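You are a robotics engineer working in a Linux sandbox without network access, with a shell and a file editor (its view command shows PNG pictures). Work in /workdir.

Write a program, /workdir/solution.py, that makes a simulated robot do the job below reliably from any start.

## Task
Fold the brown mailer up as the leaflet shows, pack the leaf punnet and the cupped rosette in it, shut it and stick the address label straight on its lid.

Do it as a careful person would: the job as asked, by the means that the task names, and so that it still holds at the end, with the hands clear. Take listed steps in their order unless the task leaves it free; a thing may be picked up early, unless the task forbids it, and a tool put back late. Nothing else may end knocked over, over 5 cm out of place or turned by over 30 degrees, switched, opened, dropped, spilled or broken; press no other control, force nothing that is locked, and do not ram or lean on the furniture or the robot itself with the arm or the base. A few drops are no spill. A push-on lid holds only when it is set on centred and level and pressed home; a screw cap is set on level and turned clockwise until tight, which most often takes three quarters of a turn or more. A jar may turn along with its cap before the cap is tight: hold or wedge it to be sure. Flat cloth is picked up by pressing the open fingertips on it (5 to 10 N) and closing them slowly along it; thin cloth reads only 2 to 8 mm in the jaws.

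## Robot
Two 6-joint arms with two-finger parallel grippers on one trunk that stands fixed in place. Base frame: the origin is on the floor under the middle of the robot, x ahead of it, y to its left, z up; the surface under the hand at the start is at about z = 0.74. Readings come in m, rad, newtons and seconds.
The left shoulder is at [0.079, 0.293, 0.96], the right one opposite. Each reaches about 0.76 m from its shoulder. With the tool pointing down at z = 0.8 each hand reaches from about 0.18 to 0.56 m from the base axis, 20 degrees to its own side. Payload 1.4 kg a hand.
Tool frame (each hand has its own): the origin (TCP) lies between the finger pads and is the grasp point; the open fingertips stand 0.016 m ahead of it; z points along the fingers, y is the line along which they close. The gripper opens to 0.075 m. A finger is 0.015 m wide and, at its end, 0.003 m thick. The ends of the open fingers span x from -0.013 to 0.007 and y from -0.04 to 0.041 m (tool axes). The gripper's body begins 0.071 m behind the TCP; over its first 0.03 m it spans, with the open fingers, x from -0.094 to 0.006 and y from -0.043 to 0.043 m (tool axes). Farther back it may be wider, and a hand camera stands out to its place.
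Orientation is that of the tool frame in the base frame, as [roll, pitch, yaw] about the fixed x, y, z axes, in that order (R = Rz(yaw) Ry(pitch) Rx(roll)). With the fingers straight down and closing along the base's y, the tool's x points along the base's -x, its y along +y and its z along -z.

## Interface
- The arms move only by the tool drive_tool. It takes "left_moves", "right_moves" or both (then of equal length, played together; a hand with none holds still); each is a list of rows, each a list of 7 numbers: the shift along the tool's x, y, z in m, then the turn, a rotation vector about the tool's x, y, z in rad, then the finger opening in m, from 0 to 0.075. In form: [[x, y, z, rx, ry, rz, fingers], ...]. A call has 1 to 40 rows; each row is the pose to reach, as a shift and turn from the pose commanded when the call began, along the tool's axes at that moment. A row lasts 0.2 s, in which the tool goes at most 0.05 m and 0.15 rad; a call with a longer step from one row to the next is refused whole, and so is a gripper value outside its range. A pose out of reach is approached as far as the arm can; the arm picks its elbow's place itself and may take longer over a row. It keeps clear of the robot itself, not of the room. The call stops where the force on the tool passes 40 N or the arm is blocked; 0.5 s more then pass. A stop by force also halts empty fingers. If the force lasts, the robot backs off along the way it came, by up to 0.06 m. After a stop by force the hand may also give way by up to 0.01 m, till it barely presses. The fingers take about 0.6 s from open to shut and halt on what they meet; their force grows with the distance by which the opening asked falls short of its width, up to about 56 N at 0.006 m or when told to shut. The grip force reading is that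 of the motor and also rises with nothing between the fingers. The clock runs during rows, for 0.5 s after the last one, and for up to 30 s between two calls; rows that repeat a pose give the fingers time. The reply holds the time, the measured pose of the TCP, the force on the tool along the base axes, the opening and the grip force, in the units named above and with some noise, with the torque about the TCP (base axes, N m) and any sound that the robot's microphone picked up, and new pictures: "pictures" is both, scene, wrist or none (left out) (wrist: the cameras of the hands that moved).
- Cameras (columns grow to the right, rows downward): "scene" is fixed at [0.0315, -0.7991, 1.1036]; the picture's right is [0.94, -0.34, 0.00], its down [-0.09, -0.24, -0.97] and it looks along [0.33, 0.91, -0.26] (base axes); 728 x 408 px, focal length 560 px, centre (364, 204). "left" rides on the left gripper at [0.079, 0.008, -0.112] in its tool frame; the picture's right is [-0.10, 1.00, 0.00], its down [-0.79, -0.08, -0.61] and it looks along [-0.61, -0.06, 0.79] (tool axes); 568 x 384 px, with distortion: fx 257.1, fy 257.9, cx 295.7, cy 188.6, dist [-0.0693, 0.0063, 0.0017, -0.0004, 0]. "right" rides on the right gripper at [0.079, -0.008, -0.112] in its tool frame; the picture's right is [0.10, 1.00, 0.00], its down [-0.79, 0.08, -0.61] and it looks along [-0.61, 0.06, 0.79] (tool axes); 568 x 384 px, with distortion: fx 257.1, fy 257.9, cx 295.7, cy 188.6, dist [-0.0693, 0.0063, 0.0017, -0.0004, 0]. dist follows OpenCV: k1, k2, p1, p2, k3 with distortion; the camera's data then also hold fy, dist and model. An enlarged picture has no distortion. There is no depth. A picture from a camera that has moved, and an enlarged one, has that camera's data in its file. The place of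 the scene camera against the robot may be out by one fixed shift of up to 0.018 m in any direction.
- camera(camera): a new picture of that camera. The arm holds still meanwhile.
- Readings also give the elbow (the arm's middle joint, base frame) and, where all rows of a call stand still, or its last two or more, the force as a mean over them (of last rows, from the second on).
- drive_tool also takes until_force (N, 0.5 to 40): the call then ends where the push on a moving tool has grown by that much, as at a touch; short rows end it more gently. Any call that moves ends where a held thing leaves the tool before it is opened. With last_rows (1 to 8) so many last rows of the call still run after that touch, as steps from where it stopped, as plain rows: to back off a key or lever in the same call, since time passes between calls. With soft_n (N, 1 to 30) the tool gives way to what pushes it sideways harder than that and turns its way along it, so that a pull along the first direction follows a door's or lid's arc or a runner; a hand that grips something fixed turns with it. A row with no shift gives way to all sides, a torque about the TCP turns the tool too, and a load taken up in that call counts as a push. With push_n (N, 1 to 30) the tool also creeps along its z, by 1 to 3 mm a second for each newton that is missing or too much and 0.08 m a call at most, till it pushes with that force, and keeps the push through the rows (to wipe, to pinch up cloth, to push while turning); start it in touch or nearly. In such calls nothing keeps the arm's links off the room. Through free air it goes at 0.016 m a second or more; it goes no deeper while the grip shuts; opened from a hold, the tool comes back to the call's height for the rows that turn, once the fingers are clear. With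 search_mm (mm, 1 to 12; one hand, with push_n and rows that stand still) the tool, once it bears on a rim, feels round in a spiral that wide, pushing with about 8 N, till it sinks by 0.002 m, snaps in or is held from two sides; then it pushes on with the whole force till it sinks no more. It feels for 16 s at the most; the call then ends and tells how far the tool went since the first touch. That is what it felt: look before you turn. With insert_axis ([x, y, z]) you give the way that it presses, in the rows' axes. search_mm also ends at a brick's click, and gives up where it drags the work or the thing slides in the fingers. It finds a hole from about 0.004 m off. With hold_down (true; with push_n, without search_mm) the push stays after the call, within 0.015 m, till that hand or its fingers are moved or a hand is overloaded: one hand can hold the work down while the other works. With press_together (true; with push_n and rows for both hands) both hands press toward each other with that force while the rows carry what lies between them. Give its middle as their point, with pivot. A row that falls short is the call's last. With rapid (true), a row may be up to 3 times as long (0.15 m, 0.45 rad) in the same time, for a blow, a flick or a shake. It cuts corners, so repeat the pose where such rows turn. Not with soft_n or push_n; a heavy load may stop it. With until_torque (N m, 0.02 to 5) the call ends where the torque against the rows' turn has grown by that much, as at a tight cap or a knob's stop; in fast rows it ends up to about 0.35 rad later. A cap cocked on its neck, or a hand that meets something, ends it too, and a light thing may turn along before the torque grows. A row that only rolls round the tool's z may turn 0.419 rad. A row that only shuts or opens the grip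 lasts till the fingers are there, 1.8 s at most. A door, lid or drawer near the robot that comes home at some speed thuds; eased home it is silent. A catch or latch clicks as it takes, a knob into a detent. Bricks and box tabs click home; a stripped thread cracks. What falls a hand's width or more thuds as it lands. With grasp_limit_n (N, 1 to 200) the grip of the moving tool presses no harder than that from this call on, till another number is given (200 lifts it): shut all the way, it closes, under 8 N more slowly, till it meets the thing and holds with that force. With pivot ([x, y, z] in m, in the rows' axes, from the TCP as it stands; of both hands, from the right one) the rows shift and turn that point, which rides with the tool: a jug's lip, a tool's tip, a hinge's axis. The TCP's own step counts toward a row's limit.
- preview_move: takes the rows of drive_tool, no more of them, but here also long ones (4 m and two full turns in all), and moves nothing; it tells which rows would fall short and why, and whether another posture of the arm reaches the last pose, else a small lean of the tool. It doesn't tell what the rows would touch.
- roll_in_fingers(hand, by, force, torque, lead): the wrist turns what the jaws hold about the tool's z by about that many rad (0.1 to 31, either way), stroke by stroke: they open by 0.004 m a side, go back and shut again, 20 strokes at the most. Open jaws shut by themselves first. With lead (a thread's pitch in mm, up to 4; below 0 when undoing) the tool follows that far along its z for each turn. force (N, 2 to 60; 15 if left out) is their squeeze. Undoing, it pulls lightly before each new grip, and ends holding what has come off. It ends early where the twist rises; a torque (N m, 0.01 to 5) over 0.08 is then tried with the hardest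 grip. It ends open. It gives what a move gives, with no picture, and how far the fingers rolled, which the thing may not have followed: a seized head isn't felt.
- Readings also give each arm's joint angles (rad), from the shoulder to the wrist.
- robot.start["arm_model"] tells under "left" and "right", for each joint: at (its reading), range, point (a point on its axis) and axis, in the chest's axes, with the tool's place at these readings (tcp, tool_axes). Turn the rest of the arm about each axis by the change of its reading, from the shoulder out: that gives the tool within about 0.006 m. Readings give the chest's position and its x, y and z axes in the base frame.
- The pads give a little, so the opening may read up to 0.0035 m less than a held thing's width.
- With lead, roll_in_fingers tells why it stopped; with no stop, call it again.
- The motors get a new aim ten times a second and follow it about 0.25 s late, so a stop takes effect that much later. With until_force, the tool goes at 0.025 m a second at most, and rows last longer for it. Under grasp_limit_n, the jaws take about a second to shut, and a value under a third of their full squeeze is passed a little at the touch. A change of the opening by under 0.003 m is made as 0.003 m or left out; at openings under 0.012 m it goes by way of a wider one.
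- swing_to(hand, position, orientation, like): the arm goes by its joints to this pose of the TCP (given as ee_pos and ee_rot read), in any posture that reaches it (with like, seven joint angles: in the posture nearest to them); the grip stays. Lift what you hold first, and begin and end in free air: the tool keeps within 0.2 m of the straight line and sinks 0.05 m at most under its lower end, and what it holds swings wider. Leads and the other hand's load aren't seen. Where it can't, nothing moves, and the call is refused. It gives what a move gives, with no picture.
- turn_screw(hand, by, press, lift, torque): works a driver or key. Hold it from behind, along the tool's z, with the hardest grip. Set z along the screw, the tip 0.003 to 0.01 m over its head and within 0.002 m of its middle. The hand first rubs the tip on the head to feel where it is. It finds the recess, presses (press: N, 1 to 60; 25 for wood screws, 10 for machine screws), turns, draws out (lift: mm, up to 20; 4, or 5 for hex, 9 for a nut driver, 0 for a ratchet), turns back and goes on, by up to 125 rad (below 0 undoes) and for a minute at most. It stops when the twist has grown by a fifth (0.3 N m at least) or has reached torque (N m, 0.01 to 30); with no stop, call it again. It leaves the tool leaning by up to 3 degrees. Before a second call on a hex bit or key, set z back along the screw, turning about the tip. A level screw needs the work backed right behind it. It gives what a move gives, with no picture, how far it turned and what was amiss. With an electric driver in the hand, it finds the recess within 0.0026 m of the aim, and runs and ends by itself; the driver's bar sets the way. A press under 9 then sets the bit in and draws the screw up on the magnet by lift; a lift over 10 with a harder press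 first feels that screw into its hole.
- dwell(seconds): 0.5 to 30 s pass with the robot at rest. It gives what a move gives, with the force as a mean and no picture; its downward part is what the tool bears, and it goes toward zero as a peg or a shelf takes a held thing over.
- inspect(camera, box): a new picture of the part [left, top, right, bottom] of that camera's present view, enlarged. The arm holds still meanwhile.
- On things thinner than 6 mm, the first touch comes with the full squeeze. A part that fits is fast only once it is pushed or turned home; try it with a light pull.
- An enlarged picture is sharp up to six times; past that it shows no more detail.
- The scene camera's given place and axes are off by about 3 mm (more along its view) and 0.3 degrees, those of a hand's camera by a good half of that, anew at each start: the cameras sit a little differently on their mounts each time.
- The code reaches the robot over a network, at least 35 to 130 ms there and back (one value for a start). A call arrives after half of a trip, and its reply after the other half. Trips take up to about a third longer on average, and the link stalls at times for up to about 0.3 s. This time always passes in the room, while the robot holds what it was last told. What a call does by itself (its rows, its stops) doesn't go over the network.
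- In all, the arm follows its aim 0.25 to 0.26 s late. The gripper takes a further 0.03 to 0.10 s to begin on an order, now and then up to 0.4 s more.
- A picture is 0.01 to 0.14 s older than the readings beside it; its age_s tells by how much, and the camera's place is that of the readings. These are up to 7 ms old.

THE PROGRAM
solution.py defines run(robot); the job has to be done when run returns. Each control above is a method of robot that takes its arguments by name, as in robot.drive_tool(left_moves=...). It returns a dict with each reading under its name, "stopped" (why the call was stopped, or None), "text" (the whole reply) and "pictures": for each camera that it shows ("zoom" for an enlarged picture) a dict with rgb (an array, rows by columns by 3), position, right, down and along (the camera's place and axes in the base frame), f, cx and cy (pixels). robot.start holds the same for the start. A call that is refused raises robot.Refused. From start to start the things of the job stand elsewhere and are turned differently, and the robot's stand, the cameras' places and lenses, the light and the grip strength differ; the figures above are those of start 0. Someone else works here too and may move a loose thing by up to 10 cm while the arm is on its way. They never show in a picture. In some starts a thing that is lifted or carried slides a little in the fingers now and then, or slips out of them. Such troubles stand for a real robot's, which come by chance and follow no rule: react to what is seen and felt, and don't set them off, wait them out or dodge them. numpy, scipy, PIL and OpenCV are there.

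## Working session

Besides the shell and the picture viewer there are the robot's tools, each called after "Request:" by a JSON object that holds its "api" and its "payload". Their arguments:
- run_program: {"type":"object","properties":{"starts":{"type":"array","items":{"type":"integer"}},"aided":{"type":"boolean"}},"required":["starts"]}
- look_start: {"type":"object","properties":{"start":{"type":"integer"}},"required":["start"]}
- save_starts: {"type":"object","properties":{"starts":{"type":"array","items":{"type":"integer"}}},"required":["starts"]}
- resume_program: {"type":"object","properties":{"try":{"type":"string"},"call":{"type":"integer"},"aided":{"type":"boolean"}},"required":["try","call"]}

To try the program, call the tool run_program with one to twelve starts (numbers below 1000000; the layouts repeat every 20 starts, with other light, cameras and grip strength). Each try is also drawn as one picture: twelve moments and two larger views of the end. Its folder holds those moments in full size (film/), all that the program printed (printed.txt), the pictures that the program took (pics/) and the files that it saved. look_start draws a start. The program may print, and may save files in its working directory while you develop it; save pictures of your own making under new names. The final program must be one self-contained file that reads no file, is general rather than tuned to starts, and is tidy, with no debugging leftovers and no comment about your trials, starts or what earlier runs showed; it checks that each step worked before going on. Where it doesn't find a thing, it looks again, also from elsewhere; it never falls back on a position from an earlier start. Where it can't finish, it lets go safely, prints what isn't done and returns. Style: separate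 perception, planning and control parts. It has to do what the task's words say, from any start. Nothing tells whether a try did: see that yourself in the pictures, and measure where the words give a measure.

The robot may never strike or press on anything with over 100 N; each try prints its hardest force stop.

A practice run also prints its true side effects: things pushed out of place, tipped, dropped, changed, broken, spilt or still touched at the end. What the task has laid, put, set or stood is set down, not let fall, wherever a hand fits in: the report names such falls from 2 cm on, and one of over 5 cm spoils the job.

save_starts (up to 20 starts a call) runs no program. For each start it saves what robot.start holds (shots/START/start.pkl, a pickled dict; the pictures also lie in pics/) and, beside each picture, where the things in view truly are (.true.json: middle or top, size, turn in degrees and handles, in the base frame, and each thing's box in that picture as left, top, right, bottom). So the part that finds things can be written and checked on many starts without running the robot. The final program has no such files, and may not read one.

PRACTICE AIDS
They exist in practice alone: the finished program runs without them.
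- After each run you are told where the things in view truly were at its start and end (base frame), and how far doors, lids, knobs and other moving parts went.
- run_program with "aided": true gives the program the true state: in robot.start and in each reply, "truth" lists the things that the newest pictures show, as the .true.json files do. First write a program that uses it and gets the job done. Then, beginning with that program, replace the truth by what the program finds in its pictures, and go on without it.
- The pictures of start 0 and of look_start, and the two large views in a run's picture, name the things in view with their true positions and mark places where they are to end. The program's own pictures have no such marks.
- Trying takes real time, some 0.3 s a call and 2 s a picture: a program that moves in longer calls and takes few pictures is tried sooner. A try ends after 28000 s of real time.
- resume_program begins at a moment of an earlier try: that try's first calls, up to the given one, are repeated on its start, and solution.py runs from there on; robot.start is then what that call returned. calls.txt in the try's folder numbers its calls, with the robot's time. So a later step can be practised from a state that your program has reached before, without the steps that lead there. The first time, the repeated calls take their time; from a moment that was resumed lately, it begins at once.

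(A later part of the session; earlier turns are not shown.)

```bash
cd /workdir && wc -l src/*.py dev/*.py | tail -70
```

```text
    83 src/b_box.py
    81 src/c_cam.py
   169 src/d_flat.py
    59 src/e_plan.py
   154 src/e_stroke.py
   220 src/f_ctl.py
   100 src/g_folds.py
    25 src/h_goods.py
    77 src/i_lid.py
     6 dev/build.py
    19 dev/cal1.py
    33 dev/cal2.py
   266 dev/common.py
    69 dev/common2.py
    36 dev/ctl0.py
    51 dev/e1.py
     5 dev/e10.py
    22 dev/e11.py
    17 dev/e12.py
    11 dev/e13.py
     8 dev/e14.py
    25 dev/e15.py
    16 dev/e16.py
    21 dev/e17.py
    11 dev/e18.py
    38 dev/e19.py
    22 dev/e2.py
    21 dev/e20.py
     7 dev/e21.py
    11 dev/e22.py
     9 dev/e23.py
    19 dev/e24.py
    10 dev/e25.py
    16 dev/e26.py
    14 dev/e27.py
    12 dev/e28.py
     6 dev/e29.py
    55 dev/e3.py
     7 dev/e30.py
    11 dev/e31.py
     7 dev/e32.py
    15 dev/e33.py
     8 dev/e34.py
    11 dev/e35.py
     7 dev/e36.py
     8 dev/e37.py
    23 dev/e38.py
    21 dev/e39.py
    24 dev/e4.py
    16 dev/e5.py
    24 dev/e6.py
    13 dev/e7.py
    15 dev/e8.py
    14 dev/e9.py
    56 dev/flat.py
    77 dev/kin.py
    27 dev/lay.py
  1303 dev/lib.py
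   875 dev/lib_old.py
    13 dev/mont.py
     6 dev/off.py
    17 dev/ov.py
    14 dev/piv.py
    31 dev/pr.py
    21 dev/pv.py
     8 dev/rect.py
    59 dev/spy.py
    12 dev/t.py
     9 dev/t1.py
  4852 total
```

```bash
cd /workdir && cat src/a_geom.py src/b_body.py src/b_box.py
```

```text
import copy
import re
from functools import partial

import cv2
import numpy as np
from scipy.optimize import least_squares
from scipy.spatial.transform import Rotation

# ======================================================================
# Geometry and arm kinematics
# ======================================================================

X, Y, Z = np.eye(3)
MM = 0.001
DEG = np.pi / 180
HANDS = ("left", "right")


class Trouble(Exception):
    """A step cannot be done, or did not work."""


def unit(v):
    v = np.asarray(v, float)
    return v / np.linalg.norm(v)


def rot_about(k, angle):
    """Rotations about the k-th axis; like most functions here, for one angle or for an array of them."""
    i, j = (k + 1) % 3, (k + 2) % 3
    R = np.zeros(np.shape(angle) + (3, 3))
    R[..., k, k] = 1
    R[..., i, i] = R[..., j, j] = np.cos(angle)
    R[..., j, i] = np.sin(angle)
    R[..., i, j] = -R[..., j, i]
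    return R


rot_x, rot_y, rot_z = (partial(rot_about, k) for k in range(3))


def from_rotvec(v):
    return cv2.Rodrigues(np.array(v, float))[0]


def to_rotvec(R):
    return Rotation.from_matrix(R).as_rotvec()


def pose(R, p):
    T = np.zeros(np.broadcast_shapes(np.shape(R)[:-2], np.shape(p)[:-1]) + (4, 4))
    T[..., :3, :3], T[..., :3, 3], T[..., 3, 3] = R, p, 1
    return T


def shift(p):
    return pose(np.eye(3), p)


def twist(x):
    """The pose made of the shift x[:3] and the rotation vector x[3:6]."""
    return pose(from_rotvec(x[3:6]), x[:3])


def untwist(T):
    return np.r_[T[:3, 3], to_rotvec(T[:3, :3])]


def inv(T):
    return pose(T[:3, :3].T, -T[:3, :3].T @ T[:3, 3])


def apply(T, points):
    points = np.asarray(points, float)
    offset = T[..., None, :3, 3] if points.ndim > 1 else T[..., :3, 3]
    return points @ T[..., :3, :3].swapaxes(-1, -2) + offset


def axes(z, x_hint):
    """The orientation with the given z axis whose x axis is nearest to the hint."""
    z = unit(z)
    x = unit(x_hint - z * np.dot(x_hint, z))
    return np.column_stack([x, np.cross(z, x), z])


def heading(a):
    return np.array([np.cos(a), np.sin(a), 0.0])


def yaw_of(T):
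    return np.arctan2(T[1, 0], T[0, 0])


def wrap(a):
    return (a + np.pi) % (2 * np.pi) - np.pi


DOWN = np.diag([-1.0, 1.0, -1.0])
SHOULDER = {"left": np.array([0.06, 0.3, 0.96]), "right": np.array([0.06, -0.3, 0.96])}
SHOULDER_OFFSET, UPPER_ARM, WRIST_LINK = 0.02, 0.264, 0.074
FOREARM, FOREARM_BEND = np.hypot(0.245, 0.06), np.arctan2(0.06, 0.245)
WRIST_TO_TCP = np.array([0.044, 0.0, 0.1663])
JOINT_LOW = np.array([-2.58, -1.535, FOREARM_BEND + 0.2, -1.535, 0.035, -2.059])
JOINT_HIGH = np.array([2.58, 2.059, 3.054, 1.535, 3.106, 2.059])
TIP = np.array([-0.001, 0.0, 0.016])


def chain(hand, q):
    """Points on the six joint axes, the axes, and the pose of the TCP."""
    q1, q2, q3, q4, q5, q6 = np.moveaxis(q, -1, 0)
    turret = rot_z(q1)
    shoulder = SHOULDER[hand] + turret[..., 0] * SHOULDER_OFFSET
    elbow = shoulder + (turret @ rot_y(q2))[..., 2] * UPPER_ARM
    wrist = elbow + (turret @ rot_y(q2 + q3 - FOREARM_BEND))[..., 2] * FOREARM
    pitched = turret @ rot_y(q2 + q3 + q4 - np.pi)
    centre = wrist - pitched[..., 2] * WRIST_LINK
    yawed = pitched @ rot_x(np.pi / 2 - q5)
    R = yawed @ rot_z(-q6) @ DOWN
    points = np.stack([np.broadcast_to(SHOULDER[hand], centre.shape), shoulder, elbow, wrist, centre, centre], -2)
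    directions = np.stack([turret[..., 2], *[turret[..., 1]] * 3, -pitched[..., 0], -yawed[..., 2]], -2)
    return points, directions, pose(R, centre + R @ WRIST_TO_TCP)


def forward(hand, q):
    return chain(hand, q)[2]


def jacobian(hand, q, point=TIP):
    points, directions, T = chain(hand, q)
    return np.vstack([np.cross(directions, apply(T, point) - points).T, directions.T])


def inverse(hand, T):
    """Joint angles for a pose of the TCP. Where the arm is too short, it is stretched toward the pose."""
    R = T[..., :3, :3]
    x, y, z = np.moveaxis(T[..., :3, 3] - R @ WRIST_TO_TCP - SHOULDER[hand], -1, 0)
    turret = np.arctan2(y, x)
    local = rot_z(-turret) @ R
    yaw = -np.arcsin(np.clip(local[..., 1, 2], -1, 1))
    pitch = np.arctan2(-local[..., 0, 2], -local[..., 2, 2])
    out, up = np.hypot(x, y) - SHOULDER_OFFSET + WRIST_LINK * np.sin(pitch), z + WRIST_LINK * np.cos(pitch)
    bend = np.arccos(np.clip((out * out + up * up - UPPER_ARM ** 2 - FOREARM ** 2) / (2 * UPPER_ARM * FOREARM), -1, 1))
    q2 = np.arctan2(out, up) - np.arctan2(FOREARM * np.sin(bend), UPPER_ARM + FOREARM * np.cos(bend))
    q3 = bend + FOREARM_BEND
    rest = rot_x(yaw) @ rot_y(-pitch) @ local @ DOWN
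    roll = -np.arctan2(rest[..., 1, 0], rest[..., 0, 0])
    return np.stack([turret, q2, q3, pitch + np.pi - q2 - q3, yaw + np.pi / 2, roll], -1)


def joint_margin(q):
    return np.minimum(q - JOINT_LOW, JOINT_HIGH - q).min(-1)


def gravity_torque(hand, q):
    """A rough figure for the torque that the arm's own weight puts on each joint."""
    p, directions, T = chain(hand, q)
    masses = ((1.5, (p[1] + p[2]) / 2, 2), (1.0, (p[2] + p[3]) / 2, 3), (0.8, p[4], 4),
              (0.75, p[4] + 0.07 * T[:3, 2], 6))
    torque = np.zeros(6)
    for mass, centre, count in masses:
        arm = centre - p[:count]
        torque[:count] += 9.81 * mass * (directions[:count, 1] * arm[:, 0] - directions[:count, 0] * arm[:, 1])
    return torque


def read_pose(reply, hand):
    return pose(Rotation.from_euler("xyz", reply[hand + "_ee_rot"]).as_matrix(), reply[hand + "_ee_pos"])


def tip_pose(R, p, point=TIP):
    """The pose of the TCP that puts a point of the tool at p."""
    return pose(R, np.asarray(p, float) - R @ point)


def blend(A, B, t, point=TIP):
    """A pose between A and B, such that the given point of the tool goes straight."""
    R = A[:3, :3] @ from_rotvec(t * to_rotvec(A[:3, :3].T @ B[:3, :3]))
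    return tip_pose(R, (1 - t) * apply(A, point) + t * apply(B, point), point)



# ======================================================================
# The robot's shape, as balls
# ======================================================================

def ball_row(a, b, count):
    """Evenly spaced balls (x, y, z, radius) from a to b, given in mm."""
    return np.linspace(a, b, count) * MM


FINGER_BALLS = np.vstack([
    ball_row((-1, 1.5, 12, 4.5), (-3, 5, -17, 7.5), 5), ball_row((-5, 7, -28, 9.5), (-8, 12, -58, 13), 3),
    ball_row((-10, 2, 4, 4.5), (-33, 5, -21, 6), 5), ball_row((-19, 5, -18, 8), (-30, 11, -56, 13), 3),
    ball_row((-40, 6, -32, 8), (-58, 9, -50, 10), 3), ball_row((-52, 12, -60, 12), (-88, 11, -61, 10), 3)])
PALM_BALLS = np.vstack([
    *(ball_row((-82, y, -80, 14), (-6, y, -80, 14), 5) for y in (-30, 0, 30)),
    ball_row((-44, 0, -105, 33), (-44, 0, -166, 35), 3), ball_row((-82, 0, -98, 16), (-82, 0, -98, 16), 1)])
CAMERA_BALLS = {hand: np.vstack([ball_row((0, 0, -118, 9), (62, 6 * side, -120, 8), 5),
                                 ball_row((82, 8 * side, -120, 17), (82, 8 * side, -120, 17), 1)])
                for hand, side in (("left", 1), ("right", -1))}
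WRIST_BALLS = np.vstack([ball_row((72, 0, 0, 40), (62, 0, 35, 40), 2), ball_row((0, 0, 74, 46), (30, 0, 60, 40), 2)])
FOREARM_BALLS = ball_row((-60, 0, 0, 42), (-60, 0, 245, 38), 6)
UPPER_ARM_BALLS = ball_row((0, 0, 0, 50), (0, 0, 264, 50), 5)


def hand_balls(hand, opening):
    """The gripper in its tool frame."""
    finger = FINGER_BALLS + [0, opening / 2, 0, 0]
    return np.vstack([finger, finger * [1, -1, 1, 1], PALM_BALLS, CAMERA_BALLS[hand]])


def moved_balls(T, balls):
    centres = apply(T, balls[:, :3])
    return np.concatenate([centres, np.broadcast_to(balls[:, 3:], centres.shape[:-1] + (1,))], -1)


def arm_balls(hand, q, opening):
    """Gripper, wrist, forearm and upper arm in the base frame."""
    points, directions, T = chain(hand, q)
    back, side = -directions[..., 4, :], directions[..., 3, :]
    wrist = pose(np.stack([back, side, np.cross(back, side)], -1), points[..., 4, :])
    forearm = pose(rot_z(q[..., 0]) @ rot_y(q[..., 1] + q[..., 2]), points[..., 2, :])
    upper_arm = pose(rot_z(q[..., 0]) @ rot_y(q[..., 1]), points[..., 1, :])
    return np.concatenate([moved_balls(T, hand_balls(hand, opening)), moved_balls(wrist, WRIST_BALLS),
                           moved_balls(forearm, FOREARM_BALLS), moved_balls(upper_arm, UPPER_ARM_BALLS)], -2)


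def gap_between(a, b):
    """The least distance between the balls `a` (or each of several such sets) and the balls `b`."""
    squares = (a[..., :3] ** 2).sum(-1, keepdims=True) + (b[:, :3] ** 2).sum(1) - 2 * a[..., :3] @ b[:, :3].T
    return (np.sqrt(np.maximum(squares, 0)) - a[..., 3:] - b[:, 3]).min((-1, -2))


class Slab:
    """A convex outline in the plane z = 0 of some frame, with a thickness."""

    def __init__(self, outline, thickness):
        corners = cv2.convexHull(np.array(outline, np.float32)[:, :2].copy())[:, 0].astype(float)
        sides = np.roll(corners, -1, 0) - corners
        normals = sides[:, ::-1] * [1, -1] / np.linalg.norm(sides, axis=1, keepdims=True)
        self.corners, self.thickness = corners, thickness
        self.planes = np.vstack([(0, 0, 1, 0), np.c_[normals, np.zeros(len(sides)), -(normals * corners).sum(1)]])


def cuboid(length, width, height):
    return Slab(np.array([(1, 1), (-1, 1), (-1, -1), (1, -1)]) * [length / 2, width / 2], height)


class Blocks:
    """Obstacles by name, each a pose and a slab."""

    def __init__(self, slabs):
        self.names = list(slabs)
        self.planes = [(slab.planes @ inv(T)).astype(np.float32) for T, slab in slabs.values()]
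        self.half = [np.float32(slab.thickness / 2) for _, slab in slabs.values()]

    def distances(self, balls):
        """The distance of each ball (columns) from each obstacle (rows)."""
        centres, radii = np.c_[balls[:, :3], np.ones(len(balls))].T.astype(np.float32), balls[:, 3].astype(np.float32)
        rows = []
        for planes, half in zip(self.planes, self.half):
            heights = planes @ centres
            beside, above = heights[1:].max(0), np.abs(heights[0]) - half
            outside = np.sqrt(np.maximum(beside, 0) ** 2 + np.maximum(above, 0) ** 2)
            rows.append(outside + np.minimum(np.maximum(beside, above), 0) - radii)
        return np.array(rows)

    def gaps(self, balls):
        """The least distance of each obstacle from a set of balls, or from each of several sets."""
        return self.distances(balls.reshape(-1, 4)).reshape(-1, *balls.shape[:-1]).min(-1)


PLINTH = (shift([0.0, 0.0, 0.82]), cuboid(0.344, 1.1, 0.09))
TABLE_TOP, CARD = 0.74, 0.003



# ======================================================================
# The mailer: panels on creases. Its frame has u to the right, v toward the lid and w up.
# ======================================================================

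BACKING = 0.03


class Panel:
    """A panel of the blank: its outline when flat, and the crease on which it folds up (given in mm)."""

    def __init__(self, parent, crease, outward, outline):
        self.parent = parent
        self.outward = np.array([*outward, 0.0])
        self.axis = np.cross(self.outward, Z)
        self.crease = self.outward * crease * MM
        self.outline = np.c_[np.array(outline) * MM, np.zeros(len(outline))]
        self.slab, self.thick_slab = Slab(self.outline, CARD), Slab(self.outline, CARD + BACKING)

    def fold(self, angle):
        R = from_rotvec(self.axis * angle)
        return pose(R, self.crease - R @ self.crease)


def mirrored(half):
    return [*half, *((-u, v) for u, v in half[::-1])]


PANELS = {
    "base": Panel(None, 0, (0, 1), mirrored([(83.3, -49), (83.3, 49)])),
    "front": Panel("base", 49, (0, -1), mirrored([(80, -49), (80, -112.9), (11.5, -112.9), (8, -104)])),
    "back": Panel("base", 49, (0, 1), mirrored([(80, 49), (80, 112.9), (72.3, 112.9), (72.3, 111.6)])),
    "lid": Panel("back", 111.6, (0, 1), mirrored([(72.2, 111.6), (72.2, 206.4)])),
    "tuck": Panel("lid", 206.4, (0, 1), mirrored([(67.6, 206.4), (67.6, 245), (66.2, 251), (61.4, 258.6),
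                                                  (54, 263.7), (48, 265)]))}
SIDE = {"left": -1, "right": 1}
for side_name, side_sign in SIDE.items():
    for part, holder, place, corners in (
            ("outer", "base", 83.3, [(83.3, -50.6), (147.6, -50.6), (147.6, 50.6), (83.3, 50.6)]),
            ("top", side_name + " outer", 146.3, [(146.3, -46.5), (153.1, -46.5), (153.1, 46.5), (146.3, 46.5)]),
            ("inner", side_name + " top", 153.1, [(153.1, -46.5), (214.6, -43.7), (214.6, 43.7), (153.1, 46.5)]),
            ("front ear", "front", 80, [(80, -53.3), (80, -110.2), (100.3, -109.3), (125.1, -94.6), (125.1, -56.9),
                                        (121.3, -53.3)]),
            ("back ear", "back", 80, [(80, 53.3), (121.3, 53.3), (125.1, 56.9), (125.1, 94.6), (100.3, 109.3),
                                      (80, 110.2)]),
            ("wing", "lid", 72.2, [(72.2, 116.4), (81, 117.1), (90.6, 120.7), (106, 131.8), (126.3, 155.8),
                                   (126.3, 182.1), (72.2, 201.4)])):
        PANELS[f"{side_name} {part}"] = Panel(holder, place, (side_sign, 0), [(side_sign * u, v) for u, v in corners])


def family(name):
    """A panel and all that hang on it."""
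    return [name, *(member for child, panel in PANELS.items() if panel.parent == name for member in family(child))]


class Mailer:
    """Where the mailer is, and how far each crease is folded."""

    def __init__(self, T, angles=None):
        self.pose = T
        self.angles = {name: 0.0 for name in PANELS} | (angles or {})

    def folded(self, **degrees):
        return Mailer(self.pose, self.angles | {name: angle * DEG for name, angle in degrees.items()})

    def placed(self, T):
        return Mailer(T, self.angles)

    def toward(self, other, t):
        angles = {name: a + t * (other.angles[name] - a) for name, a in self.angles.items()}
        return Mailer(blend(self.pose, other.pose, t, np.zeros(3)), angles)

    def poses(self):
        """For each panel, what takes its points from the flat blank to the base frame."""
        poses = {None: self.pose}
        for name, panel in PANELS.items():
            poses[name] = poses[panel.parent] @ panel.fold(self.angles[name])
        return poses

    def boxes(self):
        poses = self.poses()
        return {name: (poses[name], panel.slab) for name, panel in PANELS.items()}
```

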